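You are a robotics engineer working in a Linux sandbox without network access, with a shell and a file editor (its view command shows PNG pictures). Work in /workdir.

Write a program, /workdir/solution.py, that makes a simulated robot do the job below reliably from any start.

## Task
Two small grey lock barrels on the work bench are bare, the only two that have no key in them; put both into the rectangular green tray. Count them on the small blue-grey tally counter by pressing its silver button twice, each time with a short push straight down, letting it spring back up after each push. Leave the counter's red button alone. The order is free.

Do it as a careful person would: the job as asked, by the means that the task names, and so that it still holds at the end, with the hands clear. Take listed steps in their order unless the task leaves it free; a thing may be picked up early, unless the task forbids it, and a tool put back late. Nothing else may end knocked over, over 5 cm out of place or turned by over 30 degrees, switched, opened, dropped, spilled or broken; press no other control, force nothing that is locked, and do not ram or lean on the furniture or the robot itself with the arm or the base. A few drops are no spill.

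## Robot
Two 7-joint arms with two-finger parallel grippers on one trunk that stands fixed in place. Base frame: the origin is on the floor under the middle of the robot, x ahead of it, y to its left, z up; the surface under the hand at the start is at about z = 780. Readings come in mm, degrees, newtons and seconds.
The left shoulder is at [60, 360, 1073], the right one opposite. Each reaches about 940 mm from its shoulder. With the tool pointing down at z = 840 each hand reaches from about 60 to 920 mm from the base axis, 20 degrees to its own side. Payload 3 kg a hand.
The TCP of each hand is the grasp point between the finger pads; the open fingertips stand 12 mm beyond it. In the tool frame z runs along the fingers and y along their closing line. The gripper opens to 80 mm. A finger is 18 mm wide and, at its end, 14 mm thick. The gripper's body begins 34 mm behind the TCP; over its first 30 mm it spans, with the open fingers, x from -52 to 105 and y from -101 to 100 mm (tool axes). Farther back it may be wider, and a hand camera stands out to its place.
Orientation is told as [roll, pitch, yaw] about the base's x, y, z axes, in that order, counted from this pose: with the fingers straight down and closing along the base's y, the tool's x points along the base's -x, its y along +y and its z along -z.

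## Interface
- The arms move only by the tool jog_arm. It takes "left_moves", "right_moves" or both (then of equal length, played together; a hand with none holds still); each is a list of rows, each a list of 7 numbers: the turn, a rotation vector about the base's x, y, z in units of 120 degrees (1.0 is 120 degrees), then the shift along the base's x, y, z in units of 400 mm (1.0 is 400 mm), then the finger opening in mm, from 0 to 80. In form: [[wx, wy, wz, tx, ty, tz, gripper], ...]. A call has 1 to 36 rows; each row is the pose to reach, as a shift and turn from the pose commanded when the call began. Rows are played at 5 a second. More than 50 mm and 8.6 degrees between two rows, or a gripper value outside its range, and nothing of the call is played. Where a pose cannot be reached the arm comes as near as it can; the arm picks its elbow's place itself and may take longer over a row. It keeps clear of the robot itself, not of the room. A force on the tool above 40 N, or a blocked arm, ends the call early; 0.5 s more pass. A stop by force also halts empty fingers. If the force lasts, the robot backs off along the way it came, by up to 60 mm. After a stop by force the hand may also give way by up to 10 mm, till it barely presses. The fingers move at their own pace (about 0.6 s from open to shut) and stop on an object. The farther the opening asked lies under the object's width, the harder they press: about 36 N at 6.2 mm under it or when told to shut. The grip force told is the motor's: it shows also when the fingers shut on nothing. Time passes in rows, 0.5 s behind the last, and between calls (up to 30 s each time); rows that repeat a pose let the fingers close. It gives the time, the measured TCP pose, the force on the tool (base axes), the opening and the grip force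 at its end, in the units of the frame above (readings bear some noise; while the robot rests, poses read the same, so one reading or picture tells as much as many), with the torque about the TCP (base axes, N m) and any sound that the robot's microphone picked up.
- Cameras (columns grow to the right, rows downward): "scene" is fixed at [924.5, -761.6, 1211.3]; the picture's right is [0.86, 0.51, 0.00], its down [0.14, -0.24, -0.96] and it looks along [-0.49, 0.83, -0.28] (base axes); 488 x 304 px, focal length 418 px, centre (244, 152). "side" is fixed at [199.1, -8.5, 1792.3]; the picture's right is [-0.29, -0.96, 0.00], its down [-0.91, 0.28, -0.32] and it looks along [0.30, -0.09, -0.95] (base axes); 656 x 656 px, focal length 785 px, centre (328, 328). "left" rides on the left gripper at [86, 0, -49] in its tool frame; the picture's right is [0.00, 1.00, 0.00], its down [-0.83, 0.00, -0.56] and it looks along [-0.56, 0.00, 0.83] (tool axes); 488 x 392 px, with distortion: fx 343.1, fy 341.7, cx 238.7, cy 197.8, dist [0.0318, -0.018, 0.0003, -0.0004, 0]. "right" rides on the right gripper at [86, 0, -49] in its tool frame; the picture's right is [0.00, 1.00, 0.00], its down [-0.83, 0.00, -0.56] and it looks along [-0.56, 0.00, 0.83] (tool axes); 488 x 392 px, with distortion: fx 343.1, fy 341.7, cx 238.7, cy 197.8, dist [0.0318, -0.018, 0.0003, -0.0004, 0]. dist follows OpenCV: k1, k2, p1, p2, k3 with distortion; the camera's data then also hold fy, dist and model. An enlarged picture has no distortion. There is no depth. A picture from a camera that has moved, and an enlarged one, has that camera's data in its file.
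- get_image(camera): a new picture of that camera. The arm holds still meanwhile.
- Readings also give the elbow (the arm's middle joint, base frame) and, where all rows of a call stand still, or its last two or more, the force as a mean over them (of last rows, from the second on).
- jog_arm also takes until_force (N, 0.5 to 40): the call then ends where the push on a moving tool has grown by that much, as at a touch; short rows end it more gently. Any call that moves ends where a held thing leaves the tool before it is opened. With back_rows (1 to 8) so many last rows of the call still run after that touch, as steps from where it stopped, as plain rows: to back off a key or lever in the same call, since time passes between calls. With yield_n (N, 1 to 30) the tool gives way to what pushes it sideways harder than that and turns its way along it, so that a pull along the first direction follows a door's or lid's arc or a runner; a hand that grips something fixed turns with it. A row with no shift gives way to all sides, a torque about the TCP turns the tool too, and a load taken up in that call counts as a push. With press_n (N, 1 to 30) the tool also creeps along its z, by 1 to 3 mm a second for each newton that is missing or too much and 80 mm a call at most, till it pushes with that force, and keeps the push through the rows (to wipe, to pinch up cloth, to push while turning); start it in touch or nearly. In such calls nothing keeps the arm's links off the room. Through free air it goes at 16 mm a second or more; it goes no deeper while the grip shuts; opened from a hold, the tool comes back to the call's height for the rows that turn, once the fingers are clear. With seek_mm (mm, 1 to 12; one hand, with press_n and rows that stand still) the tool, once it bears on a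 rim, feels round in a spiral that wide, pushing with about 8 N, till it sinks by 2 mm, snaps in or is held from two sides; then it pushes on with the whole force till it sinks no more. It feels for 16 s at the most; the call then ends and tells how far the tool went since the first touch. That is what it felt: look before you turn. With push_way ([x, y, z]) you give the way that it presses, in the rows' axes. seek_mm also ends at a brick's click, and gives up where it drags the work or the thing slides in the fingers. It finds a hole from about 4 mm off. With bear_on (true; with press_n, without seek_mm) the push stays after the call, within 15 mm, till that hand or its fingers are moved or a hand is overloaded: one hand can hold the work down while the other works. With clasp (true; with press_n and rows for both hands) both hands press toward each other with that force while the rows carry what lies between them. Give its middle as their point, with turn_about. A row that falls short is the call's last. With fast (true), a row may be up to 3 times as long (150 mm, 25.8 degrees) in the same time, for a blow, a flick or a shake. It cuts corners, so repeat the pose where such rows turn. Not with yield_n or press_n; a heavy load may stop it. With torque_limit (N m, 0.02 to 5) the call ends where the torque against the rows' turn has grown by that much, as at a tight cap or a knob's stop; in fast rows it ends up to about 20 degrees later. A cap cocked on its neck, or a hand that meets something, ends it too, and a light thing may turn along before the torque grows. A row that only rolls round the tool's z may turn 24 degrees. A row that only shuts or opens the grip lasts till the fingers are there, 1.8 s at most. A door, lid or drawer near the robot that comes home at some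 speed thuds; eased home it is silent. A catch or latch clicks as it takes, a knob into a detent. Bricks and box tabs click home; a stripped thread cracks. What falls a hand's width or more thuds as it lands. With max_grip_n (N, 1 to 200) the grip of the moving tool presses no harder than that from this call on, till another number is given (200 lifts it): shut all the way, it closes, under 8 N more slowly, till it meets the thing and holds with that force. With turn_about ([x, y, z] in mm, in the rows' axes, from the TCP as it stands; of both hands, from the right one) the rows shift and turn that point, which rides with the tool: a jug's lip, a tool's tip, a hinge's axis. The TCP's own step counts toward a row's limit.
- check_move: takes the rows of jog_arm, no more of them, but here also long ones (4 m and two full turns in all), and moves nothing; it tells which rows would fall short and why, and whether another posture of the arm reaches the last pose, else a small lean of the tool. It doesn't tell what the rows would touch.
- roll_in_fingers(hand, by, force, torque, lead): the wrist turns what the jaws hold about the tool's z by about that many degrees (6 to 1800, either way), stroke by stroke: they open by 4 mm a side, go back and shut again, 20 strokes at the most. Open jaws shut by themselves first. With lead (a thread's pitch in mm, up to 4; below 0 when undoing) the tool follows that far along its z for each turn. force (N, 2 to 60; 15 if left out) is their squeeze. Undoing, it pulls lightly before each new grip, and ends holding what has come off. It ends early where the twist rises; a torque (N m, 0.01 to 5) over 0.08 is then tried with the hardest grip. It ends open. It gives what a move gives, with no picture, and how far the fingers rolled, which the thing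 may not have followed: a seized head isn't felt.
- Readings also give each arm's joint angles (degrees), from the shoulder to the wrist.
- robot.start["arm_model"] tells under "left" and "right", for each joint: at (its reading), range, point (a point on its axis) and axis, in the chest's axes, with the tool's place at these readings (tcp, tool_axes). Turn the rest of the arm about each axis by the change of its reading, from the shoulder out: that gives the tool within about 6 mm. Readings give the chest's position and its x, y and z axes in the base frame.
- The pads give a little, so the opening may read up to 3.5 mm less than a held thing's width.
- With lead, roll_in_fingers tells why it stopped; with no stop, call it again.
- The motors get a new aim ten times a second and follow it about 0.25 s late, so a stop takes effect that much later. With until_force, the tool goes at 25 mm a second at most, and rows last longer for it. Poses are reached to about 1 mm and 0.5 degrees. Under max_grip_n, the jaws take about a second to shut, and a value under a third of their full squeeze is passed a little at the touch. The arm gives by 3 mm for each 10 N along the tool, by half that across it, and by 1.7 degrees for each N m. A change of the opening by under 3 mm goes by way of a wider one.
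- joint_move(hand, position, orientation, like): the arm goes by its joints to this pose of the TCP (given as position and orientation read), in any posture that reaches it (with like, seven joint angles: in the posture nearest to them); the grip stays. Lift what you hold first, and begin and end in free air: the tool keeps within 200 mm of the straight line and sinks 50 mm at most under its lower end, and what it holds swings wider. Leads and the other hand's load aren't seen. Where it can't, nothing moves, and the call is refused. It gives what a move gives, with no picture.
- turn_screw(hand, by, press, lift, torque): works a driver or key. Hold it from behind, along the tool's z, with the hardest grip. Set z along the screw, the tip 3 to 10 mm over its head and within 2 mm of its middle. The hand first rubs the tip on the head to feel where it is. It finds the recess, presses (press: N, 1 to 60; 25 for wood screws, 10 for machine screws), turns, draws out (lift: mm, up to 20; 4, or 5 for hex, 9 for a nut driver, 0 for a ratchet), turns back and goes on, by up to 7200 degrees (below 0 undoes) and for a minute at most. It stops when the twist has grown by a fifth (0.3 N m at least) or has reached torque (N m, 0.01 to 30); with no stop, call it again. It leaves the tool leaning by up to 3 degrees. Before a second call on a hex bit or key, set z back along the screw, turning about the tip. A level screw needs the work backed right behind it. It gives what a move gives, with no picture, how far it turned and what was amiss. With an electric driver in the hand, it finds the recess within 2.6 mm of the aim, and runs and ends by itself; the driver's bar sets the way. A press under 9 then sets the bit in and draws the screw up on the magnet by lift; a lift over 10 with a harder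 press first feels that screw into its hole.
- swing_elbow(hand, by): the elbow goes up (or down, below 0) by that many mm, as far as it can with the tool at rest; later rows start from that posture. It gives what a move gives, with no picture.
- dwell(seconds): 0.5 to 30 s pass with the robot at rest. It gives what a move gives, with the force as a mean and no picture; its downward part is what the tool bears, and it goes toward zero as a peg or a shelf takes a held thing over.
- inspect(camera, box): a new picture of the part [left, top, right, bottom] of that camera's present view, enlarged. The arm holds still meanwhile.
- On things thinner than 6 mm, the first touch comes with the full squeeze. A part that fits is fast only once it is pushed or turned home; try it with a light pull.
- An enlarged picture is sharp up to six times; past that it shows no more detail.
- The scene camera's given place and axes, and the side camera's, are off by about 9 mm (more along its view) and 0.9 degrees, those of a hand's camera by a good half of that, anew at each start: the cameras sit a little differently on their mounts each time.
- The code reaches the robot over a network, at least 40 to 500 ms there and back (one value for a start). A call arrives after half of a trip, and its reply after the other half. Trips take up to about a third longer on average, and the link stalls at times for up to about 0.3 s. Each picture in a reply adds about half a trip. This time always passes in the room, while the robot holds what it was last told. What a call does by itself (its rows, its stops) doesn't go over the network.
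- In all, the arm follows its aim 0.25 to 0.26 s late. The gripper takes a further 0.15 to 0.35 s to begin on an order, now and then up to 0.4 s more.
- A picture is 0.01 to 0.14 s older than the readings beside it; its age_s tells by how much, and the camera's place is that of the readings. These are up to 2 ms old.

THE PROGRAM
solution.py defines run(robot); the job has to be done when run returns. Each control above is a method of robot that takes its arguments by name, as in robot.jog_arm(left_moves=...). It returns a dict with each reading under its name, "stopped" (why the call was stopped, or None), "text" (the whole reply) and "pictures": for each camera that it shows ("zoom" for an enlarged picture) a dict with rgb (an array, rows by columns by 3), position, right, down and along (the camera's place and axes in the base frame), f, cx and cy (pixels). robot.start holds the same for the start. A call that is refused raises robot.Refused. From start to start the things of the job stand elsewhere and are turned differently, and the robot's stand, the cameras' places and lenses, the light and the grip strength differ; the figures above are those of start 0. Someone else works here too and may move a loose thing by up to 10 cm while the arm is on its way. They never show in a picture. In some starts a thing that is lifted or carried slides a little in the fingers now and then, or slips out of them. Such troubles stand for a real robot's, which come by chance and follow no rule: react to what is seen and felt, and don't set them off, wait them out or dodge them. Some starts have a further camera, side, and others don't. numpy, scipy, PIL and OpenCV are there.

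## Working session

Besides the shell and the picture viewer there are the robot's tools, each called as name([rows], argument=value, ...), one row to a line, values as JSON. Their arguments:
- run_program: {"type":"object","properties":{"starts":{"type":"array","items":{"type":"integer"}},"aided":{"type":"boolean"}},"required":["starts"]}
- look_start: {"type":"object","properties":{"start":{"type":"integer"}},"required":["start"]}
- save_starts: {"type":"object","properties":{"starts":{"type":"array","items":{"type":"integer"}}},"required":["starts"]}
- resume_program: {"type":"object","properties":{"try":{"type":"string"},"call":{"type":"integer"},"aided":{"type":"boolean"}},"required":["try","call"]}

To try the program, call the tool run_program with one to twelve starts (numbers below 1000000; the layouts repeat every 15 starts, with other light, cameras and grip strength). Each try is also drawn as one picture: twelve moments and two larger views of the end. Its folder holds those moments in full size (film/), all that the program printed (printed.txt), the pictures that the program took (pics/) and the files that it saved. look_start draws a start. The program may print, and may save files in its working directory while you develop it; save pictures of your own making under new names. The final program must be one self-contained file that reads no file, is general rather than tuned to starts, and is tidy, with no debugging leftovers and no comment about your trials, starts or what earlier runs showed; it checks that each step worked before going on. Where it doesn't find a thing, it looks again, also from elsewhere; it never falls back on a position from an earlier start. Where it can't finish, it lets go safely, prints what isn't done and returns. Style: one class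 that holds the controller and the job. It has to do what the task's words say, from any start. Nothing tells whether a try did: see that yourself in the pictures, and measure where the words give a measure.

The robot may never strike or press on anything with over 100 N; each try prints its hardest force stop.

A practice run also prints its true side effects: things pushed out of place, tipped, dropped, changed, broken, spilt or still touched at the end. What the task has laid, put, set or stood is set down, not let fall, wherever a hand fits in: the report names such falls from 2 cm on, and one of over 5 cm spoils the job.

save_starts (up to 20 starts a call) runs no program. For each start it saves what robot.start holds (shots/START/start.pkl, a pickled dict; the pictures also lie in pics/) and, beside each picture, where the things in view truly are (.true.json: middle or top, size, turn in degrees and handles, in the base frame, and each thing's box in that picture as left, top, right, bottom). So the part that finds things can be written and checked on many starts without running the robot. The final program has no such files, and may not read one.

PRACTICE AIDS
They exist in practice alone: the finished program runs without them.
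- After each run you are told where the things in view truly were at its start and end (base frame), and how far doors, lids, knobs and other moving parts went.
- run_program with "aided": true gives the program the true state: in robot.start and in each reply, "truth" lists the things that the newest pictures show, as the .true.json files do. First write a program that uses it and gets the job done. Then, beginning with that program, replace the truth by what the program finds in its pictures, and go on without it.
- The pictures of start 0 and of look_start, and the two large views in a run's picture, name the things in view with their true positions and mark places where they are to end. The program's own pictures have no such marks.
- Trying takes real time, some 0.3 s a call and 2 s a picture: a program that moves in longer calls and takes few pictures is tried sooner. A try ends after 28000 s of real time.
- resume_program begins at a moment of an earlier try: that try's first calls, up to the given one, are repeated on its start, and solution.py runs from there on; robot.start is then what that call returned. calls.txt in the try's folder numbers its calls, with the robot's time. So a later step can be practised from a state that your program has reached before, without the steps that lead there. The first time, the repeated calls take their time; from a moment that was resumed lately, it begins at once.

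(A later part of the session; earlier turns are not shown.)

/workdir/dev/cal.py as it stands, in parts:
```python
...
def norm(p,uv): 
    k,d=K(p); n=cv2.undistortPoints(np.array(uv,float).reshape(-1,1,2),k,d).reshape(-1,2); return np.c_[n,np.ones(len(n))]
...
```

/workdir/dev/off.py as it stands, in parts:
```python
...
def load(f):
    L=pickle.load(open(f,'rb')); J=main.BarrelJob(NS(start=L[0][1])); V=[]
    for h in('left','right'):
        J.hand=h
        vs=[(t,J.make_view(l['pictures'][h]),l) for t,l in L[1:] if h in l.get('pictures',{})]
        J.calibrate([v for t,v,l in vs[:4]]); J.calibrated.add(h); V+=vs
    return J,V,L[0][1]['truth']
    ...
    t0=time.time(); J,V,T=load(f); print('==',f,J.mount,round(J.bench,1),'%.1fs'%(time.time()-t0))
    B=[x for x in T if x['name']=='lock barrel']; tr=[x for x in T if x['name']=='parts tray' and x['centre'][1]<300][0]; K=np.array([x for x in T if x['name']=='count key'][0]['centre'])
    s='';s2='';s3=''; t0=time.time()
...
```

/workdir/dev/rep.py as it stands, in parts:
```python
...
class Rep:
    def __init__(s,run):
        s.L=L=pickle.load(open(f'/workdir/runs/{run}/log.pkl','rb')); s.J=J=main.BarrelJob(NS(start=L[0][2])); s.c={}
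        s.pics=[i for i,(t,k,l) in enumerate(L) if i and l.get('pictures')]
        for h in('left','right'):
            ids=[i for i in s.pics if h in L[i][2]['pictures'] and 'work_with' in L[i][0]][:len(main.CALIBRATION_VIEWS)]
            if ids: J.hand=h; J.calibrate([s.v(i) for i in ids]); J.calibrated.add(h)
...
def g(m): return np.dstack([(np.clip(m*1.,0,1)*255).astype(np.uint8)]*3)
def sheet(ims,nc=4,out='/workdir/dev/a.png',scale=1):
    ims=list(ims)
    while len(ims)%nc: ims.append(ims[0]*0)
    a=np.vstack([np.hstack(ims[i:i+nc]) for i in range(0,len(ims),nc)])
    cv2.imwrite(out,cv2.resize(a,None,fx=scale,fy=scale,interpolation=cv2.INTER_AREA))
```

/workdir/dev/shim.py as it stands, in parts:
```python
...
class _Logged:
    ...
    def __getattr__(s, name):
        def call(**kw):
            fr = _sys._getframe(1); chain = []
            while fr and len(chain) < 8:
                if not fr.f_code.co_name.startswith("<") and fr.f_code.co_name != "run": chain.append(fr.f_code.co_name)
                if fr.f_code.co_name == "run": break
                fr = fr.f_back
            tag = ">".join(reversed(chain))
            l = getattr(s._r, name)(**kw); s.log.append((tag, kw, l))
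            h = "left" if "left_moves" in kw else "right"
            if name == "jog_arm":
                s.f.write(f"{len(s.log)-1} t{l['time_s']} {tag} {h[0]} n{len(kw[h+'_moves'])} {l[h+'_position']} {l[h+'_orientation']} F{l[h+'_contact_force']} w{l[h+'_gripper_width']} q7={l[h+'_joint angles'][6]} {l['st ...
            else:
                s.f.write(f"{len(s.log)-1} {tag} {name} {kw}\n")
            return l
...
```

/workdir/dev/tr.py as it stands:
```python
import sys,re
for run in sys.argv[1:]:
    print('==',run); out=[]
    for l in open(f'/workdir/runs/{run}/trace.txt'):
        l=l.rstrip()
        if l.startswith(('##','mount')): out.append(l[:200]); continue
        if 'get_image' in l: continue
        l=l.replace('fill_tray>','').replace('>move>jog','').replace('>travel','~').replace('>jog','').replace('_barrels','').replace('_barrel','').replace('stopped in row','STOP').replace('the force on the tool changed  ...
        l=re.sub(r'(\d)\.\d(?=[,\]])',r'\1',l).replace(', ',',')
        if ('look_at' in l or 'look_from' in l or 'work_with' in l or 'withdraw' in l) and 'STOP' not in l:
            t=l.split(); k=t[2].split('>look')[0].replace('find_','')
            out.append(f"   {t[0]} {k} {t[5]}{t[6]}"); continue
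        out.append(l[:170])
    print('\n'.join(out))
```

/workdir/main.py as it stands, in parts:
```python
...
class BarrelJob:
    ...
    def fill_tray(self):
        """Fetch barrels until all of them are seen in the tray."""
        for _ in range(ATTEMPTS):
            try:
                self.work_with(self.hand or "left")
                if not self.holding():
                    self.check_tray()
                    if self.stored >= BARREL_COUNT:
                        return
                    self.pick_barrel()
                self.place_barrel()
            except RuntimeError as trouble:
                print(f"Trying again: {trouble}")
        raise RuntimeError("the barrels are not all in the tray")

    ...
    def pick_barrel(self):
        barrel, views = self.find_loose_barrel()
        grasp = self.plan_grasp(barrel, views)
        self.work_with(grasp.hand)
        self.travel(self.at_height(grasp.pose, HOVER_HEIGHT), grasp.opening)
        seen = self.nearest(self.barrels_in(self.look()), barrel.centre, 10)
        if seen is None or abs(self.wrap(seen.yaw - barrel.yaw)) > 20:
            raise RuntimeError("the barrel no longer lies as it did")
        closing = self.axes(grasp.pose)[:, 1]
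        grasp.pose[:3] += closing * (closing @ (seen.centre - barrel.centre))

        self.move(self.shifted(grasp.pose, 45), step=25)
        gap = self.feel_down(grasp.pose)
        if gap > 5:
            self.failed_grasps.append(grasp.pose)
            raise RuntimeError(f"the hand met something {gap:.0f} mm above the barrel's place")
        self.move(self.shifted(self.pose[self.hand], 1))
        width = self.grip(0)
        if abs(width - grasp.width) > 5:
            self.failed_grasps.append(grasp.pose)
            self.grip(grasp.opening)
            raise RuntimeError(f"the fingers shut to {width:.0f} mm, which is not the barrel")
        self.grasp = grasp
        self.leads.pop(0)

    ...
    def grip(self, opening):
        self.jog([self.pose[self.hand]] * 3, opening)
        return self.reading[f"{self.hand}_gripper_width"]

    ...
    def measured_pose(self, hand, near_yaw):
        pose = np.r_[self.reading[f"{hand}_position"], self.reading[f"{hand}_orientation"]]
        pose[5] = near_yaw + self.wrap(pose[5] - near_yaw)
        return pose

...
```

```bash
cd /workdir && cat > dev/sum.py <<'E'
import sys; sys.path.insert(0,'/workdir/dev')
from rep import *
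import os
tiles=[]
for d in sorted(glob.glob(f'/workdir/runs/{sys.argv[1]}*'),key=lambda d:int(d.split('start')[-1])):
    r=os.path.basename(d); L=pickle.load(open(d+'/log.pkl','rb')); o=r+':'; held=False; last={}
    for i,(tag,kw,l) in enumerate(L):
        h='left' if 'left_moves' in kw else 'right' if 'right_moves' in kw else None
        if h:
            p=l[h+'_position']; q=l[h+'_orientation']; w=l[h+'_gripper_width']
            if 'pick_barrel>grip' in tag: o+=f' G{h[0]}({q[1]:.0f},{q[2]:.0f})z{p[2]:.0f}w{w:.0f}'; held=w>5 and kw[h+'_moves'][-1][6]==0; w0=w
            elif 'place_barrel>feel' in tag: o+=f' Pz{p[2]:.0f}w{w:.0f}'
            elif 'place_barrel>grip' in tag: held=False
            elif l['stopped'] and 'feel_down' not in tag: o+=f' [{i} {tag[-30:]} STOP {l["stopped"][:70]}]'; held=w>5 and held
            if l.get('heard'): o+=f' <{l["heard"]}>'
        for t in l.get('truth',[]):
            if t['name']=='parts tray' and t['centre'][1]<300:
                c=np.array(t['centre'])
                if 'tray' in last and np.linalg.norm(c-last['tray'])>1.5: o+=f' [{i} tray moved {c-last["tray"]}]'
                last['tray']=c
    print(o)
    pics=[i for i,(t,k,l) in enumerate(L) if i and l.get('pictures')]
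    im=lambda i:list(L[i][2]['pictures'].values())[0]['rgb'][...,::-1]
    c=[i for i in pics if L[i][0].endswith('count_barrels>look')]; t=[i for i in pics if 'check_tray' in L[i][0]]
    a=im(c[-1])[60:300,140:380] if c else np.zeros((240,240,3),np.uint8); b=cv2.resize(im(t[-1])[:290,99:389],(240,240),interpolation=cv2.INTER_AREA)
    x=np.hstack([a,b]); cv2.putText(x,r,(4,16),0,.55,(0,255,255),2); tiles.append(x)
sheet(tiles,4,scale=.8)
E
python3 dev/sum.py 009
```

```text
009_start7: Gl(0,-74)z793w12 Pz798w12 Gl(-0,-61)z793w32 Pz797w32 <click> <click>
009_start8: Gl(-4,-88)z794w12 Pz799w12 Gl(0,-55)z794w32 Pz798w32 <click> <click>
009_start9: Gl(-0,-75)z793w12 Pz797w12 Gl(0,-63)z793w33 Pz798w33 <click> <click>
009_start10: Gl(0,-76)z793w12 Pz797w12 Gl(-16,14)z795w13 Pz802w12 <click> <click>
009_start11: Gl(0,-76)z793w12 Pz797w12 Gl(-0,-61)z794w32 Pz798w32 <click> <click>
009_start12: Gl(0,-73)z793w12 Pz797w12 Gl(0,-60)z793w32 Pz798w32 <click> <click>
009_start13: Gl(-4,-87)z794w12 Pz799w12 Gl(0,-62)z794w32 Pz797w32 <click> <click>
009_start14: Gl(-0,-73)z792w12 Pz796w12 [29 tray moved [ 1. -2.  0.]] Gl(0,-62)z792w33 Pz796w33 <click> <click>
```

View /workdir/dev/a.png

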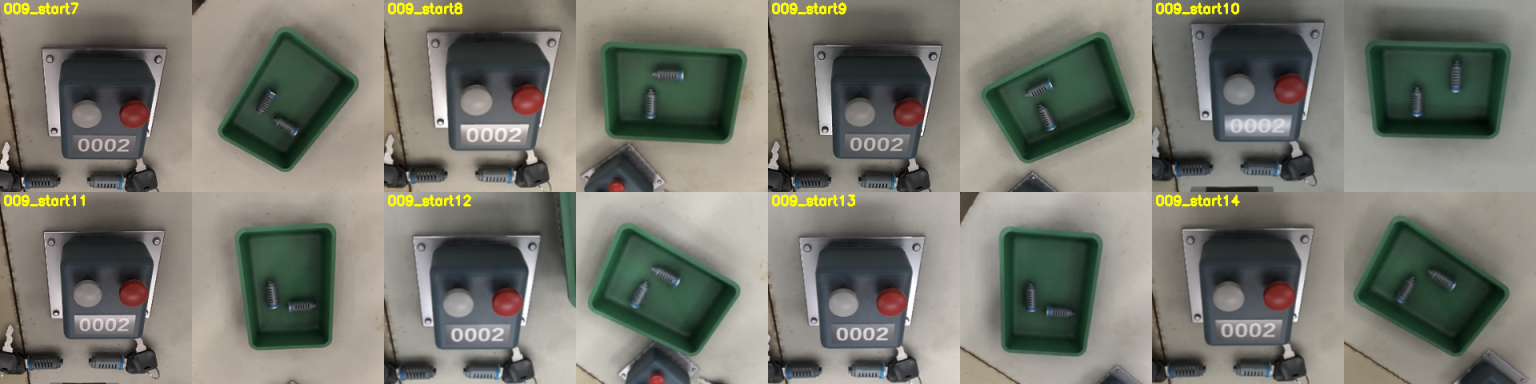

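run_program(starts=[101,202,303,404,505,606,707,808,909,1010])

```text
start 101: the program ran to its end; ended at 202 s after 94 calls; force stops 0; side effects: none; picture: runs/010_start101/film.png
truly, at the start (base frame, mm): lock barrel middle [784.0, 33.0, 786.0], turned -150.0 degrees; parts tray middle [381.0, -177.0, 797.0], turned -47.0 degrees; lock barrel middle [529.0, -57.0, 786.0], turned 87.0 degrees; count key middle [504.0, -343.0, 830.0], slid to -0.0 (shut 0.0, open 6.0); sample key middle [560.0, 440.0, 855.0], turned 90.0 degrees; grease pump middle [607.0, 750.0, 976.0], slid to -0.0 (shut 0.0, open 22.0); zero key middle [504.0, -314.0, 830.0], slid to -0.0 (shut 0.0, open 6.0); test lock middle [560.0, 446.0, 832.0], turned to 0.0 degrees (shut 0.0, open 90.0); key middle [538.0, 602.0, 807.0], turned 92.0 degrees; spare key middle [533.0, 608.0, 809.0], turned to -8.0 degrees (shut -14.0, open 150.0); parts tray middle [565.0, 575.0, 797.0], turned 178.0 degrees; desk lamp middle [365.0, -600.0, 1008.0], turned 145.0 degrees; key middle [598.0, 595.0, 792.0], turned 52.0 degrees; spare key middle [599.0, 608.0, 798.0], turned to 0.6 degrees (shut -40.0, open 150.0); jar lid middle [715.0, 590.0, 859.0], turned 70.0 degrees; wash jar middle [715.0, 590.0, 821.0], turned 70.0 degrees
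truly, at the end (base frame, mm): lock barrel middle [370.0, -196.0, 790.0], turned 133.0 degrees; parts tray middle [381.0, -177.0, 797.0], turned -47.0 degrees; lock barrel middle [408.0, -185.0, 790.0], turned 42.0 degrees; count key middle [504.0, -343.0, 830.0], slid to -0.0 (shut 0.0, open 6.0); zero key middle [504.0, -314.0, 830.0], slid to -0.0 (shut 0.0, open 6.0); lock set middle [645.0, -86.0, 789.0], turned 150.0 degrees; key pair middle [694.0, -148.0, 809.0], turned 79.0 degrees; lock set middle [700.0, -201.0, 812.0], turned -51.0 degrees; lock set middle [704.0, -128.0, 799.0], turned 4.0 degrees; lock set middle [687.0, -186.0, 794.0], turned -80.0 degrees; key pair middle [724.0, -143.0, 803.0], turned 29.0 degrees; lock set middle [597.0, -302.0, 786.0], turned -95.0 degrees; lock set middle [713.0, -131.0, 788.0], turned 97.0 degrees; lock set middle [703.0, -236.0, 804.0], turned -3.0 degrees; key pair middle [707.0, -204.0, 786.0], turned -71.0 degrees; key pair middle [729.0, -98.0, 792.0], turned -164.0 degrees
truly, parts that move: count key slides from 0 (shut) to 6 (open) mm: -0 at the start, -0 to -0 on the way, -0 at the end; grease pump slides from 0 (shut) to 22 (open) mm: -0 at the start, -0 to -0 on the way, -0 at the end; zero key slides from 0 (shut) to 6 (open) mm: -0 at the start, -0 to -0 on the way, -0 at the end; test lock turns from 0 (shut) to 90 (open) degrees: 0 at the start, 0 to 0 on the way, 0 at the end; spare key turns from -14 (shut) to 150 (open) degrees: -8 at the start, -8 to -8 on the way, -8 at the end; spare key turns from -40 (shut) to 150 (open) degrees: 0.6 at the start, 0.6 to 0.6 on the way, 0.6 at the end; spare key turns from -30 (shut) to 150 (open) degrees: -0 at the start, -0 to -0 on the way, -0 at the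 end
94 Done: 2 of 2 barrels in the tray, 2 of 2 counted.

start 202: the program ran to its end; ended at 181 s after 94 calls; force stops 0; side effects: none; picture: runs/010_start202/film.png
truly, at the start (base frame, mm): lock barrel middle [784.0, 33.0, 786.0], turned -150.0 degrees; parts tray middle [348.0, -86.0, 797.0], turned 105.0 degrees; lock barrel middle [529.0, -57.0, 786.0], turned 87.0 degrees; count key middle [504.0, -343.0, 830.0], slid to -0.0 (shut 0.0, open 6.0); zero key middle [504.0, -314.0, 830.0], slid to -0.0 (shut 0.0, open 6.0); lock set middle [597.0, -403.0, 786.0], turned 95.0 degrees; lock set middle [645.0, -86.0, 789.0], turned 150.0 degrees; lock set middle [597.0, -302.0, 786.0], turned -95.0 degrees; key pair middle [708.0, -366.0, 801.0], turned -11.0 degrees; key pair middle [730.0, -373.0, 801.0], turned 82.0 degrees; lock set middle [719.0, -300.0, 802.0], turned 28.0 degrees; lock set middle [737.0, 220.0, 795.0], turned 104.0 degrees; lock set middle [743.0, -334.0, 810.0], turned -90.0 degrees; key pair middle [745.0, 244.0, 808.0], turned 15.0 degrees; lock set middle [733.0, -314.0, 796.0], turned 55.0 degrees; lock set middle [719.0, -354.0, 790.0], turned 23.0 degrees
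truly, at the end (base frame, mm): lock barrel middle [327.0, -71.0, 790.0], turned -165.0 degrees; parts tray middle [348.0, -86.0, 797.0], turned 105.0 degrees; lock barrel middle [371.0, -106.0, 790.0], turned 14.0 degrees; count key middle [504.0, -343.0, 830.0], slid to -0.0 (shut 0.0, open 6.0); zero key middle [504.0, -314.0, 830.0], slid to -0.0 (shut 0.0, open 6.0); lock set middle [645.0, -86.0, 789.0], turned 150.0 degrees; key pair middle [694.0, -148.0, 809.0], turned 79.0 degrees; lock set middle [700.0, -201.0, 812.0], turned -51.0 degrees; lock set middle [704.0, -128.0, 799.0], turned 4.0 degrees; lock set middle [687.0, -186.0, 794.0], turned -80.0 degrees; key pair middle [724.0, -144.0, 803.0], turned 29.0 degrees; lock set middle [597.0, -302.0, 786.0], turned -95.0 degrees; lock set middle [713.0, -132.0, 788.0], turned 97.0 degrees; lock set middle [703.0, -237.0, 804.0], turned -3.0 degrees; key pair middle [707.0, -204.0, 786.0], turned -71.0 degrees; key pair middle [694.0, -262.0, 793.0], turned -53.0 degrees
truly, parts that move: count key slides from 0 (shut) to 6 (open) mm: -0 at the start, -0 to -0 on the way, -0 at the end; zero key slides from 0 (shut) to 6 (open) mm: -0 at the start, -0 to -0 on the way, -0 at the end
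94 Done: 2 of 2 barrels in the tray, 2 of 2 counted.

start 303: the program ran to its end; ended at 227 s after 96 calls; force stops 0; side effects: none; picture: runs/010_start303/film.png
truly, at the start (base frame, mm): lock barrel middle [784.0, 83.0, 786.0], turned -150.0 degrees; parts tray middle [418.0, -57.0, 797.0], turned 116.0 degrees; lock barrel middle [529.0, -7.0, 786.0], turned 87.0 degrees; count key middle [504.0, -293.0, 830.0], slid to -0.0 (shut 0.0, open 6.0); zero key middle [504.0, -264.0, 830.0], slid to -0.0 (shut 0.0, open 6.0); lock set middle [777.0, -72.0, 831.0], turned -107.0 degrees; lock set middle [779.0, -67.0, 818.0], turned 143.0 degrees; lock set middle [768.0, -51.0, 804.0], turned 179.0 degrees; lock set middle [645.0, -36.0, 789.0], turned 150.0 degrees; lock set middle [737.0, 270.0, 795.0], turned 104.0 degrees; lock set middle [704.0, -78.0, 799.0], turned 4.0 degrees; key pair middle [729.0, -48.0, 792.0], turned -164.0 degrees; key pair middle [779.0, 261.0, 795.0], turned 119.0 degrees; desk lamp middle [365.0, -550.0, 1008.0], turned 145.0 degrees; lock set middle [769.0, -37.0, 789.0], turned -88.0 degrees; key pair middle [724.0, -93.0, 803.0], turned 29.0 degrees
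truly, at the end (base frame, mm): lock barrel middle [342.0, -19.0, 790.0], turned -63.0 degrees; parts tray middle [354.0, -2.0, 797.0], turned 117.0 degrees; lock barrel middle [380.0, -15.0, 790.0], turned -152.0 degrees; count key middle [504.0, -293.0, 830.0], slid to -0.0 (shut 0.0, open 6.0); zero key middle [504.0, -264.0, 830.0], slid to -0.0 (shut 0.0, open 6.0); lock set middle [645.0, -36.0, 789.0], turned 150.0 degrees; key pair middle [694.0, -98.0, 809.0], turned 79.0 degrees; lock set middle [597.0, -252.0, 786.0], turned -95.0 degrees; lock set middle [700.0, -151.0, 812.0], turned -51.0 degrees; lock set middle [687.0, -136.0, 794.0], turned -80.0 degrees; lock set middle [704.0, -78.0, 799.0], turned 4.0 degrees; key pair middle [724.0, -93.0, 803.0], turned 29.0 degrees; lock set middle [703.0, -186.0, 804.0], turned -3.0 degrees; key pair middle [694.0, -211.0, 793.0], turned -53.0 degrees; key pair middle [707.0, -154.0, 786.0], turned -71.0 degrees; lock set middle [713.0, -81.0, 788.0], turned 97.0 degrees
truly, parts that move: count key slides from 0 (shut) to 6 (open) mm: -0 at the start, -0 to -0 on the way, -0 at the end; zero key slides from 0 (shut) to 6 (open) mm: -0 at the start, -0 to -0 on the way, -0 at the end
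33 Trying again: the tray did not look as it should from close by
96 Done: 2 of 2 barrels in the tray, 2 of 2 counted.

start 404: the program ran to its end; ended at 189 s after 88 calls; force stops 0; side effects: none; picture: runs/010_start404/film.png
truly, at the start (base frame, mm): lock barrel middle [784.0, 83.0, 786.0], turned -150.0 degrees; parts tray middle [364.0, -216.0, 797.0], turned 7.0 degrees; lock barrel middle [529.0, -7.0, 786.0], turned 87.0 degrees; count key middle [504.0, -293.0, 830.0], slid to -0.0 (shut 0.0, open 6.0); zero key middle [504.0, -264.0, 830.0], slid to -0.0 (shut 0.0, open 6.0); desk lamp middle [365.0, -551.0, 1008.0], turned 145.0 degrees; lock set middle [645.0, -36.0, 789.0], turned 150.0 degrees; lock set middle [704.0, -78.0, 799.0], turned 4.0 degrees; key pair middle [694.0, -98.0, 809.0], turned 79.0 degrees; key pair middle [724.0, -94.0, 803.0], turned 29.0 degrees; lock set middle [777.0, -72.0, 831.0], turned -107.0 degrees; key pair middle [728.0, -48.0, 792.0], turned -164.0 degrees; lock set middle [687.0, -136.0, 794.0], turned -80.0 degrees; lock set middle [713.0, -82.0, 788.0], turned 97.0 degrees; lock set middle [768.0, -51.0, 804.0], turned 179.0 degrees; lock set middle [779.0, -67.0, 818.0], turned 143.0 degrees
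truly, at the end (base frame, mm): lock barrel middle [361.0, -197.0, 790.0], turned -172.0 degrees; parts tray middle [364.0, -216.0, 797.0], turned 7.0 degrees; lock barrel middle [341.0, -233.0, 790.0], turned 96.0 degrees; count key middle [504.0, -293.0, 830.0], slid to -0.0 (shut 0.0, open 6.0); zero key middle [504.0, -264.0, 830.0], slid to -0.0 (shut 0.0, open 6.0); lock set middle [645.0, -36.0, 789.0], turned 150.0 degrees; key pair middle [694.0, -98.0, 809.0], turned 79.0 degrees; lock set middle [597.0, -252.0, 786.0], turned -95.0 degrees; lock set middle [700.0, -151.0, 812.0], turned -51.0 degrees; lock set middle [687.0, -136.0, 794.0], turned -80.0 degrees; lock set middle [704.0, -78.0, 799.0], turned 4.0 degrees; key pair middle [724.0, -94.0, 803.0], turned 29.0 degrees; lock set middle [703.0, -187.0, 804.0], turned -3.0 degrees; key pair middle [694.0, -212.0, 793.0], turned -53.0 degrees; key pair middle [707.0, -154.0, 786.0], turned -71.0 degrees; lock set middle [713.0, -82.0, 788.0], turned 97.0 degrees
truly, parts that move: count key slides from 0 (shut) to 6 (open) mm: -0 at the start, -0 to -0 on the way, -0 at the end; zero key slides from 0 (shut) to 6 (open) mm: -0 at the start, -0 to -0 on the way, -0 at the end
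88 Done: 2 of 2 barrels in the tray, 2 of 2 counted.

start 505: the program ran to its end; ended at 164 s after 88 calls; force stops 0; side effects: none; picture: runs/010_start505/film.png
truly, at the start (base frame, mm): lock barrel middle [834.0, 133.0, 786.0], turned -150.0 degrees; parts tray middle [381.0, 14.0, 797.0], turned -86.0 degrees; lock barrel middle [579.0, 43.0, 786.0], turned 87.0 degrees; count key middle [554.0, -243.0, 830.0], slid to -0.0 (shut 0.0, open 6.0); zero key middle [554.0, -214.0, 830.0], slid to -0.0 (shut 0.0, open 6.0); lock set middle [647.0, -202.0, 786.0], turned -95.0 degrees; lock set middle [647.0, -303.0, 786.0], turned 95.0 degrees; key pair middle [758.0, -266.0, 801.0], turned -11.0 degrees; lock set middle [769.0, -200.0, 802.0], turned 28.0 degrees; lock set middle [753.0, -137.0, 804.0], turned -3.0 degrees; key pair middle [753.0, -195.0, 789.0], turned -29.0 degrees; lock set middle [750.0, -101.0, 812.0], turned -51.0 degrees; lock set middle [783.0, -214.0, 796.0], turned 55.0 degrees; key pair middle [744.0, -162.0, 793.0], turned -53.0 degrees; lock set middle [793.0, -234.0, 810.0], turned -90.0 degrees; key pair middle [780.0, -273.0, 801.0], turned 82.0 degrees
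truly, at the end (base frame, mm): lock barrel middle [359.0, 0.0, 790.0], turned -86.0 degrees; parts tray middle [381.0, 14.0, 797.0], turned -86.0 degrees; lock barrel middle [397.0, -8.0, 790.0], turned -177.0 degrees; count key middle [554.0, -243.0, 830.0], slid to -0.0 (shut 0.0, open 6.0); zero key middle [554.0, -214.0, 830.0], slid to -0.0 (shut 0.0, open 6.0); lock set middle [647.0, -202.0, 786.0], turned -95.0 degrees; lock set middle [695.0, 14.0, 789.0], turned 150.0 degrees; lock set middle [750.0, -101.0, 812.0], turned -51.0 degrees; key pair middle [744.0, -48.0, 809.0], turned 79.0 degrees; lock set middle [737.0, -86.0, 794.0], turned -80.0 degrees; lock set middle [753.0, -137.0, 804.0], turned -3.0 degrees; lock set middle [647.0, -303.0, 786.0], turned 95.0 degrees; key pair middle [744.0, -162.0, 793.0], turned -53.0 degrees; lock set middle [754.0, -28.0, 799.0], turned 4.0 degrees; key pair middle [774.0, -44.0, 803.0], turned 29.0 degrees; key pair middle [753.0, -195.0, 789.0], turned -29.0 degrees
truly, parts that move: count key slides from 0 (shut) to 6 (open) mm: -0 at the start, -0 to -0 on the way, -0 at the end; zero key slides from 0 (shut) to 6 (open) mm: -0 at the start, -0 to -0 on the way, -0 at the end
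88 Done: 2 of 2 barrels in the tray, 2 of 2 counted.

start 606: the program ran to its end; ended at 178 s after 88 calls; force stops 0; side effects: none; picture: runs/010_start606/film.png
truly, at the start (base frame, mm): lock barrel middle [784.0, 83.0, 786.0], turned -150.0 degrees; parts tray middle [412.0, -53.0, 797.0], turned -12.0 degrees; lock barrel middle [529.0, -7.0, 786.0], turned 87.0 degrees; count key middle [504.0, -293.0, 830.0], slid to -0.0 (shut 0.0, open 6.0); zero key middle [504.0, -264.0, 830.0], slid to -0.0 (shut 0.0, open 6.0); desk lamp middle [365.0, -551.0, 1008.0], turned 145.0 degrees; lock set middle [737.0, 270.0, 795.0], turned 104.0 degrees; key pair middle [745.0, 294.0, 808.0], turned 15.0 degrees; key pair middle [779.0, 261.0, 795.0], turned 119.0 degrees; key pair middle [792.0, 287.0, 803.0], turned 153.0 degrees; key pair middle [760.0, 279.0, 788.0], turned -30.0 degrees; lock set middle [799.0, 293.0, 803.0], turned -12.0 degrees; lock set middle [788.0, 342.0, 801.0], turned -16.0 degrees; key pair middle [767.0, 321.0, 795.0], turned 38.0 degrees; key pair middle [791.0, 294.0, 788.0], turned 138.0 degrees; key pair middle [729.0, 338.0, 788.0], turned -102.0 degrees
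truly, at the end (base frame, mm): lock barrel middle [417.0, -74.0, 790.0], turned 168.0 degrees; parts tray middle [412.0, -53.0, 797.0], turned -12.0 degrees; lock barrel middle [438.0, -41.0, 790.0], turned 76.0 degrees; count key middle [504.0, -293.0, 830.0], slid to -0.0 (shut 0.0, open 6.0); zero key middle [504.0, -264.0, 830.0], slid to -0.0 (shut 0.0, open 6.0); lock set middle [645.0, -36.0, 789.0], turned 150.0 degrees; key pair middle [694.0, -98.0, 809.0], turned 79.0 degrees; lock set middle [597.0, -252.0, 786.0], turned -95.0 degrees; lock set middle [700.0, -151.0, 812.0], turned -51.0 degrees; lock set middle [687.0, -136.0, 794.0], turned -80.0 degrees; lock set middle [704.0, -78.0, 799.0], turned 4.0 degrees; key pair middle [724.0, -94.0, 803.0], turned 29.0 degrees; lock set middle [703.0, -187.0, 804.0], turned -3.0 degrees; key pair middle [694.0, -212.0, 793.0], turned -53.0 degrees; key pair middle [707.0, -154.0, 786.0], turned -71.0 degrees; lock set middle [713.0, -82.0, 788.0], turned 97.0 degrees
truly, parts that move: count key slides from 0 (shut) to 6 (open) mm: -0 at the start, -0 to -0 on the way, -0 at the end; zero key slides from 0 (shut) to 6 (open) mm: -0 at the start, -0 to -0 on the way, -0 at the end
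88 Done: 2 of 2 barrels in the tray, 2 of 2 counted.

start 707: the program ran to its end; ended at 187 s after 88 calls; force stops 0; side effects: none; picture: runs/010_start707/film.png
truly, at the start (base frame, mm): lock barrel middle [784.0, 83.0, 786.0], turned -150.0 degrees; parts tray middle [337.0, -191.0, 797.0], turned -93.0 degrees; lock barrel middle [529.0, -7.0, 786.0], turned 87.0 degrees; count key middle [504.0, -293.0, 830.0], slid to -0.0 (shut 0.0, open 6.0); zero key middle [504.0, -264.0, 830.0], slid to -0.0 (shut 0.0, open 6.0); sample key middle [560.0, 490.0, 855.0], turned 90.0 degrees; grease pump middle [607.0, 800.0, 976.0], slid to -0.0 (shut 0.0, open 22.0); desk lamp middle [365.0, -551.0, 1008.0], turned 145.0 degrees; lock set middle [597.0, -252.0, 786.0], turned -95.0 degrees; lock set middle [597.0, -353.0, 786.0], turned 95.0 degrees; test lock middle [560.0, 496.0, 832.0], turned to 0.0 degrees (shut 0.0, open 90.0); key middle [538.0, 652.0, 807.0], turned 91.0 degrees; spare key middle [533.0, 658.0, 809.0], turned to -8.0 degrees (shut -14.0, open 150.0); parts tray middle [565.0, 625.0, 797.0], turned 178.0 degrees; key pair middle [708.0, -316.0, 801.0], turned -11.0 degrees; key middle [598.0, 645.0, 792.0], turned 52.0 degrees
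truly, at the end (base frame, mm): lock barrel middle [316.0, -201.0, 790.0], turned -93.0 degrees; parts tray middle [337.0, -191.0, 797.0], turned -93.0 degrees; lock barrel middle [353.0, -216.0, 790.0], turned 176.0 degrees; count key middle [504.0, -293.0, 830.0], slid to -0.0 (shut 0.0, open 6.0); zero key middle [504.0, -264.0, 830.0], slid to -0.0 (shut 0.0, open 6.0); lock set middle [645.0, -36.0, 789.0], turned 150.0 degrees; key pair middle [694.0, -98.0, 809.0], turned 79.0 degrees; lock set middle [597.0, -252.0, 786.0], turned -95.0 degrees; lock set middle [700.0, -151.0, 812.0], turned -51.0 degrees; lock set middle [687.0, -136.0, 794.0], turned -80.0 degrees; lock set middle [704.0, -78.0, 799.0], turned 4.0 degrees; key pair middle [724.0, -94.0, 803.0], turned 29.0 degrees; lock set middle [703.0, -187.0, 804.0], turned -3.0 degrees; key pair middle [694.0, -212.0, 793.0], turned -53.0 degrees; key pair middle [707.0, -154.0, 786.0], turned -71.0 degrees; lock set middle [713.0, -82.0, 788.0], turned 97.0 degrees
truly, parts that move: count key slides from 0 (shut) to 6 (open) mm: -0 at the start, -0 to -0 on the way, -0 at the end; zero key slides from 0 (shut) to 6 (open) mm: -0 at the start, -0 to -0 on the way, -0 at the end; grease pump slides from 0 (shut) to 22 (open) mm: -0 at the start, -0 to -0 on the way, -0 at the end; test lock turns from 0 (shut) to 90 (open) degrees: 0 at the start, 0 to 0 on the way, 0 at the end; spare key turns from -14 (shut) to 150 (open) degrees: -8 at the start, -8 to -8 on the way, -8 at the end; spare key turns from -14 (shut) to 150 (open) degrees: -8 at the start, -8 to -8 on the way, -8 at the end; spare key turns from -40 (shut) to 150 (open) degrees: 0.6 at the start, 0.6 to 0.6 on the way, 0.6 at the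 end
88 Done: 2 of 2 barrels in the tray, 2 of 2 counted.

start 808: the program ran to its end; ended at 183 s after 88 calls; force stops 0; side effects: none; picture: runs/010_start808/film.png
truly, at the start (base frame, mm): lock barrel middle [784.0, 83.0, 786.0], turned -150.0 degrees; parts tray middle [333.0, -214.0, 797.0], turned 126.0 degrees; lock barrel middle [529.0, -7.0, 786.0], turned 87.0 degrees; count key middle [504.0, -293.0, 830.0], slid to -0.0 (shut 0.0, open 6.0); zero key middle [504.0, -264.0, 830.0], slid to -0.0 (shut 0.0, open 6.0); lock set middle [645.0, -36.0, 789.0], turned 150.0 degrees; desk lamp middle [365.0, -550.0, 1008.0], turned 145.0 degrees; lock set middle [704.0, -78.0, 799.0], turned 4.0 degrees; lock set middle [597.0, -353.0, 786.0], turned 95.0 degrees; lock set middle [777.0, -72.0, 831.0], turned -107.0 degrees; key pair middle [694.0, -98.0, 809.0], turned 79.0 degrees; key pair middle [724.0, -93.0, 803.0], turned 29.0 degrees; lock set middle [779.0, -67.0, 818.0], turned 143.0 degrees; lock set middle [768.0, -51.0, 804.0], turned 179.0 degrees; key pair middle [729.0, -48.0, 792.0], turned -164.0 degrees; lock set middle [597.0, -252.0, 786.0], turned -95.0 degrees
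truly, at the end (base frame, mm): lock barrel middle [319.0, -232.0, 790.0], turned 127.0 degrees; parts tray middle [333.0, -214.0, 797.0], turned 126.0 degrees; lock barrel middle [358.0, -225.0, 790.0], turned 36.0 degrees; count key middle [504.0, -293.0, 830.0], slid to -0.0 (shut 0.0, open 6.0); zero key middle [504.0, -264.0, 830.0], slid to -0.0 (shut 0.0, open 6.0); lock set middle [645.0, -36.0, 789.0], turned 150.0 degrees; key pair middle [694.0, -98.0, 809.0], turned 79.0 degrees; lock set middle [597.0, -252.0, 786.0], turned -95.0 degrees; lock set middle [700.0, -151.0, 812.0], turned -51.0 degrees; lock set middle [687.0, -136.0, 794.0], turned -80.0 degrees; lock set middle [704.0, -78.0, 799.0], turned 4.0 degrees; key pair middle [724.0, -93.0, 803.0], turned 29.0 degrees; lock set middle [703.0, -186.0, 804.0], turned -3.0 degrees; key pair middle [694.0, -211.0, 793.0], turned -53.0 degrees; key pair middle [707.0, -154.0, 786.0], turned -71.0 degrees; lock set middle [713.0, -81.0, 788.0], turned 97.0 degrees
truly, parts that move: count key slides from 0 (shut) to 6 (open) mm: -0 at the start, -0 to -0 on the way, -0 at the end; zero key slides from 0 (shut) to 6 (open) mm: -0 at the start, -0 to -0 on the way, -0 at the end; desk lamp switch slides from 0 (shut) to 2 (open) mm: -0 at the start, -0 to -0 on the way, -0 at the end
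88 Done: 2 of 2 barrels in the tray, 2 of 2 counted.

start 909: the program ran to its end; ended at 203 s after 94 calls; force stops 0; side effects: none; picture: runs/010_start909/film.png
truly, at the start (base frame, mm): lock barrel middle [784.0, 33.0, 786.0], turned -150.0 degrees; parts tray middle [430.0, -184.0, 797.0], turned 70.0 degrees; lock barrel middle [529.0, -57.0, 786.0], turned 87.0 degrees; count key middle [504.0, -343.0, 830.0], slid to -0.0 (shut 0.0, open 6.0); zero key middle [504.0, -314.0, 830.0], slid to -0.0 (shut 0.0, open 6.0); desk lamp middle [365.0, -600.0, 1008.0], turned 145.0 degrees; lock set middle [645.0, -86.0, 789.0], turned 150.0 degrees; lock set middle [737.0, 220.0, 795.0], turned 104.0 degrees; key pair middle [745.0, 244.0, 808.0], turned 15.0 degrees; key pair middle [779.0, 211.0, 795.0], turned 119.0 degrees; key pair middle [760.0, 230.0, 788.0], turned -30.0 degrees; lock set middle [704.0, -128.0, 799.0], turned 4.0 degrees; key pair middle [792.0, 237.0, 803.0], turned 154.0 degrees; lock set middle [768.0, -101.0, 804.0], turned 179.0 degrees; key pair middle [694.0, -148.0, 809.0], turned 79.0 degrees; key pair middle [729.0, -98.0, 792.0], turned -164.0 degrees
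truly, at the end (base frame, mm): lock barrel middle [411.0, -181.0, 790.0], turned -110.0 degrees; parts tray middle [430.0, -184.0, 797.0], turned 70.0 degrees; lock barrel middle [438.0, -211.0, 790.0], turned 159.0 degrees; count key middle [504.0, -343.0, 830.0], slid to -0.0 (shut 0.0, open 6.0); zero key middle [504.0, -314.0, 830.0], slid to -0.0 (shut 0.0, open 6.0); lock set middle [645.0, -86.0, 789.0], turned 150.0 degrees; key pair middle [694.0, -148.0, 809.0], turned 79.0 degrees; lock set middle [700.0, -201.0, 812.0], turned -51.0 degrees; lock set middle [704.0, -128.0, 799.0], turned 4.0 degrees; lock set middle [687.0, -186.0, 794.0], turned -80.0 degrees; key pair middle [724.0, -143.0, 803.0], turned 29.0 degrees; lock set middle [597.0, -302.0, 786.0], turned -95.0 degrees; lock set middle [713.0, -131.0, 788.0], turned 97.0 degrees; lock set middle [703.0, -236.0, 804.0], turned -3.0 degrees; key pair middle [707.0, -204.0, 786.0], turned -71.0 degrees; key pair middle [729.0, -98.0, 792.0], turned -164.0 degrees
truly, parts that move: count key slides from 0 (shut) to 6 (open) mm: -0 at the start, -0 to -0 on the way, -0 at the end; zero key slides from 0 (shut) to 6 (open) mm: -0 at the start, -0 to -0 on the way, -0 at the end
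94 Done: 2 of 2 barrels in the tray, 2 of 2 counted.

start 1010: the program ran to its end; ended at 166 s after 88 calls; force stops 0; side effects: none; picture: runs/010_start1010/film.png
truly, at the start (base frame, mm): lock barrel middle [784.0, 83.0, 786.0], turned -150.0 degrees; parts tray middle [335.0, -117.0, 797.0], turned -136.0 degrees; lock barrel middle [529.0, -7.0, 786.0], turned 87.0 degrees; count key middle [504.0, -293.0, 830.0], slid to -0.0 (shut 0.0, open 6.0); sample key middle [560.0, 490.0, 855.0], turned 90.0 degrees; test lock middle [560.0, 496.0, 832.0], turned to 0.0 degrees (shut 0.0, open 90.0); grease pump middle [607.0, 800.0, 976.0], slid to -0.0 (shut 0.0, open 22.0); key middle [538.0, 652.0, 807.0], turned 91.0 degrees; spare key middle [533.0, 658.0, 809.0], turned to -8.0 degrees (shut -14.0, open 150.0); zero key middle [504.0, -264.0, 830.0], slid to -0.0 (shut 0.0, open 6.0); parts tray middle [565.0, 625.0, 797.0], turned 178.0 degrees; key middle [598.0, 645.0, 792.0], turned 52.0 degrees; spare key middle [599.0, 658.0, 798.0], turned to 0.6 degrees (shut -40.0, open 150.0); desk lamp middle [365.0, -551.0, 1008.0], turned 145.0 degrees; jar lid middle [715.0, 640.0, 859.0], turned 70.0 degrees; spare key middle [683.0, 466.0, 794.0], turned to -0.0 degrees (shut -30.0, open 150.0)
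truly, at the end (base frame, mm): lock barrel middle [313.0, -111.0, 790.0], turned -136.0 degrees; parts tray middle [335.0, -117.0, 797.0], turned -136.0 degrees; lock barrel middle [328.0, -145.0, 790.0], turned 133.0 degrees; count key middle [504.0, -293.0, 830.0], slid to -0.0 (shut 0.0, open 6.0); zero key middle [504.0, -264.0, 830.0], slid to -0.0 (shut 0.0, open 6.0); lock set middle [645.0, -36.0, 789.0], turned 150.0 degrees; key pair middle [694.0, -98.0, 809.0], turned 79.0 degrees; lock set middle [597.0, -252.0, 786.0], turned -95.0 degrees; lock set middle [700.0, -151.0, 812.0], turned -51.0 degrees; lock set middle [687.0, -136.0, 794.0], turned -80.0 degrees; lock set middle [704.0, -78.0, 799.0], turned 4.0 degrees; key pair middle [724.0, -94.0, 803.0], turned 29.0 degrees; lock set middle [703.0, -187.0, 804.0], turned -3.0 degrees; key pair middle [694.0, -212.0, 793.0], turned -53.0 degrees; key pair middle [707.0, -154.0, 786.0], turned -71.0 degrees; lock set middle [713.0, -82.0, 788.0], turned 97.0 degrees
truly, parts that move: count key slides from 0 (shut) to 6 (open) mm: -0 at the start, -0 to -0 on the way, -0 at the end; test lock turns from 0 (shut) to 90 (open) degrees: 0 at the start, 0 to 0 on the way, 0 at the end; grease pump slides from 0 (shut) to 22 (open) mm: -0 at the start, -0 to -0 on the way, -0 at the end; spare key turns from -14 (shut) to 150 (open) degrees: -8 at the start, -8 to -8 on the way, -8 at the end; zero key slides from 0 (shut) to 6 (open) mm: -0 at the start, -0 to -0 on the way, -0 at the end; spare key turns from -40 (shut) to 150 (open) degrees: 0.6 at the start, 0.6 to 0.6 on the way, 0.6 at the end; spare key turns from -30 (shut) to 150 (open) degrees: -0 at the start, -0 to -0 on the way, -0 at the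 end
88 Done: 2 of 2 barrels in the tray, 2 of 2 counted.
```

```bash
cd /workdir && cp main.py dev/v1.py && python3 dev/sum.py 010; python3 dev/tr.py 010_start303 | sed -n 8,34p | cut -c1-100; python3 - <<'E'
import sys; sys.path.insert(0,'/workdir/dev')
from rep import *
R=Rep('010_start303'); ids=[i for i in R.pics if 12<i<40][:8]
sheet([R.im(i) for i in ids],4,'/workdir/dev/b.png',.75)
E
```

```text
010_start101: Gl(-4,-89)z794w13 Pz799w12 Gl(0,-60)z794w32 Pz798w32 <click> <click>
010_start202: Gl(-0,-89)z793w13 Pz797w13 Gl(-16,14)z796w13 Pz803w13 <click> <click>
010_start303: Gl(-0,-77)z794w12 Pz797w12 Gl(0,-61)z793w32 Pz797w32 <click> <click>
010_start404: Gl(-4,-89)z794w13 Pz799w13 Gl(0,-61)z793w32 Pz797w32 <click> <click>
010_start505: Gl(-8,-89)z794w13 Pz800w13 Gl(-8,-57)z795w32 Pz801w32 <click> <click>
010_start606: Gl(-4,-89)z794w13 Pz799w13 Gl(0,-61)z793w33 Pz797w33 <click> <click>
010_start707: Gl(-4,-89)z794w13 Pz799w12 Gl(0,-61)z794w33 Pz798w33 <click> <click>
010_start808: Gl(0,-75)z794w12 Pz798w12 Gl(0,-61)z794w32 Pz798w32 <click> <click>
010_start909: Gl(0,-75)z793w12 Pz798w12 Gl(0,-60)z792w32 Pz797w32 <click> <click>
010_start1010: Gl(-4,-90)z794w12 Pz799w12 Gl(-0,-61)z793w32 Pz797w32 <click> <click>
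   10 work_with [479,-80,1045][0,-0,40]
   12 check_tray>tray>search [421,-57,987][0,10,-18]
   14 pick>loose>examine [486,-30,1028][-0,-0,28]
   16 pick>loose>examine [487,19,1029][0,0,-30]
18 t42.3 pick~ l n12 [530,-7,905] [-0,-0,-76] F[0,0,-0] w29.8 q7=-32.4
19 t44.2 pick~ l n4 [529,-7,864] [-0,-0,-76] F[-0,0,-0] w29.8 q7=-30.8
21 t46.9 pick l n4 [528,-7,836] [-0,-0,-76] F[0,0,-0] w29.8 q7=-29.8
22 t51.1 pick>feel_down l n17 [528,-7,792] [-0,-0,-76] F[-0,-0,0] w29.8 q7=-28.2 STOP 15 (left hand)
23 t52.7 pick l n3 [528,-7,793] [-0,-0,-76] F[0,-0,-0] w29.8 q7=-28.2
24 t54.8 pick>grip l n3 [528,-7,793] [-0,-0,-76] F[0,-1,0] w12.3 q7=-28.2
25 t57.1 place>carry l n5 [528,-7,838] [-0,-0,-76] F[0,0,0] w12.3 q7=-29.7
26 t60.3 place>carry l n11 [546,80,839] [-0,-0,-115] F[0,0,-0] w12.3 q7=-72.7
27 t64.0 place>carry l n13 [443,-70,838] [0,0,-153] F[0,0,1] w12.2 q7=-86.8
   29 place>tray>search [443,-70,904][0,0,-153]
   30 place>tray>search [421,-57,988][0,10,-18]
   32 place>tray [327,-0,1025][0,5,-0]
## Trying again: the tray did not look as it should from close by
34 t81.4 place>carry l n9 [293,112,1025] [0,2,13] F[0,-0,-0] w12.2 q7=46.8
35 t85.6 place>carry l n16 [379,-15,838] [0,0,27] F[-0,0,0] w12.2 q7=88.2
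37 t90.3 place>feel_down l n16 [379,-15,797] [0,0,27] F[-0,-0,1] w12.2 q7=92.3 STOP 13 (left hand): 
38 t92.3 place>grip l n3 [379,-15,797] [0,0,27] F[0,0,-0] w21.3 q7=92.7
   39 check_tray>tray>search [378,-15,905][0,0,27]
   40 check_tray>tray>search [358,-1,988][-0,10,-0]
   42 pick>loose>search [415,0,1134][0,10,0]
   44 pick>loose>search [686,46,1133][0,10,6]
   46 pick>loose>examine [748,56,1030][-0,0,39]
   48 pick>loose>examine [740,102,1029][0,0,-20]
```

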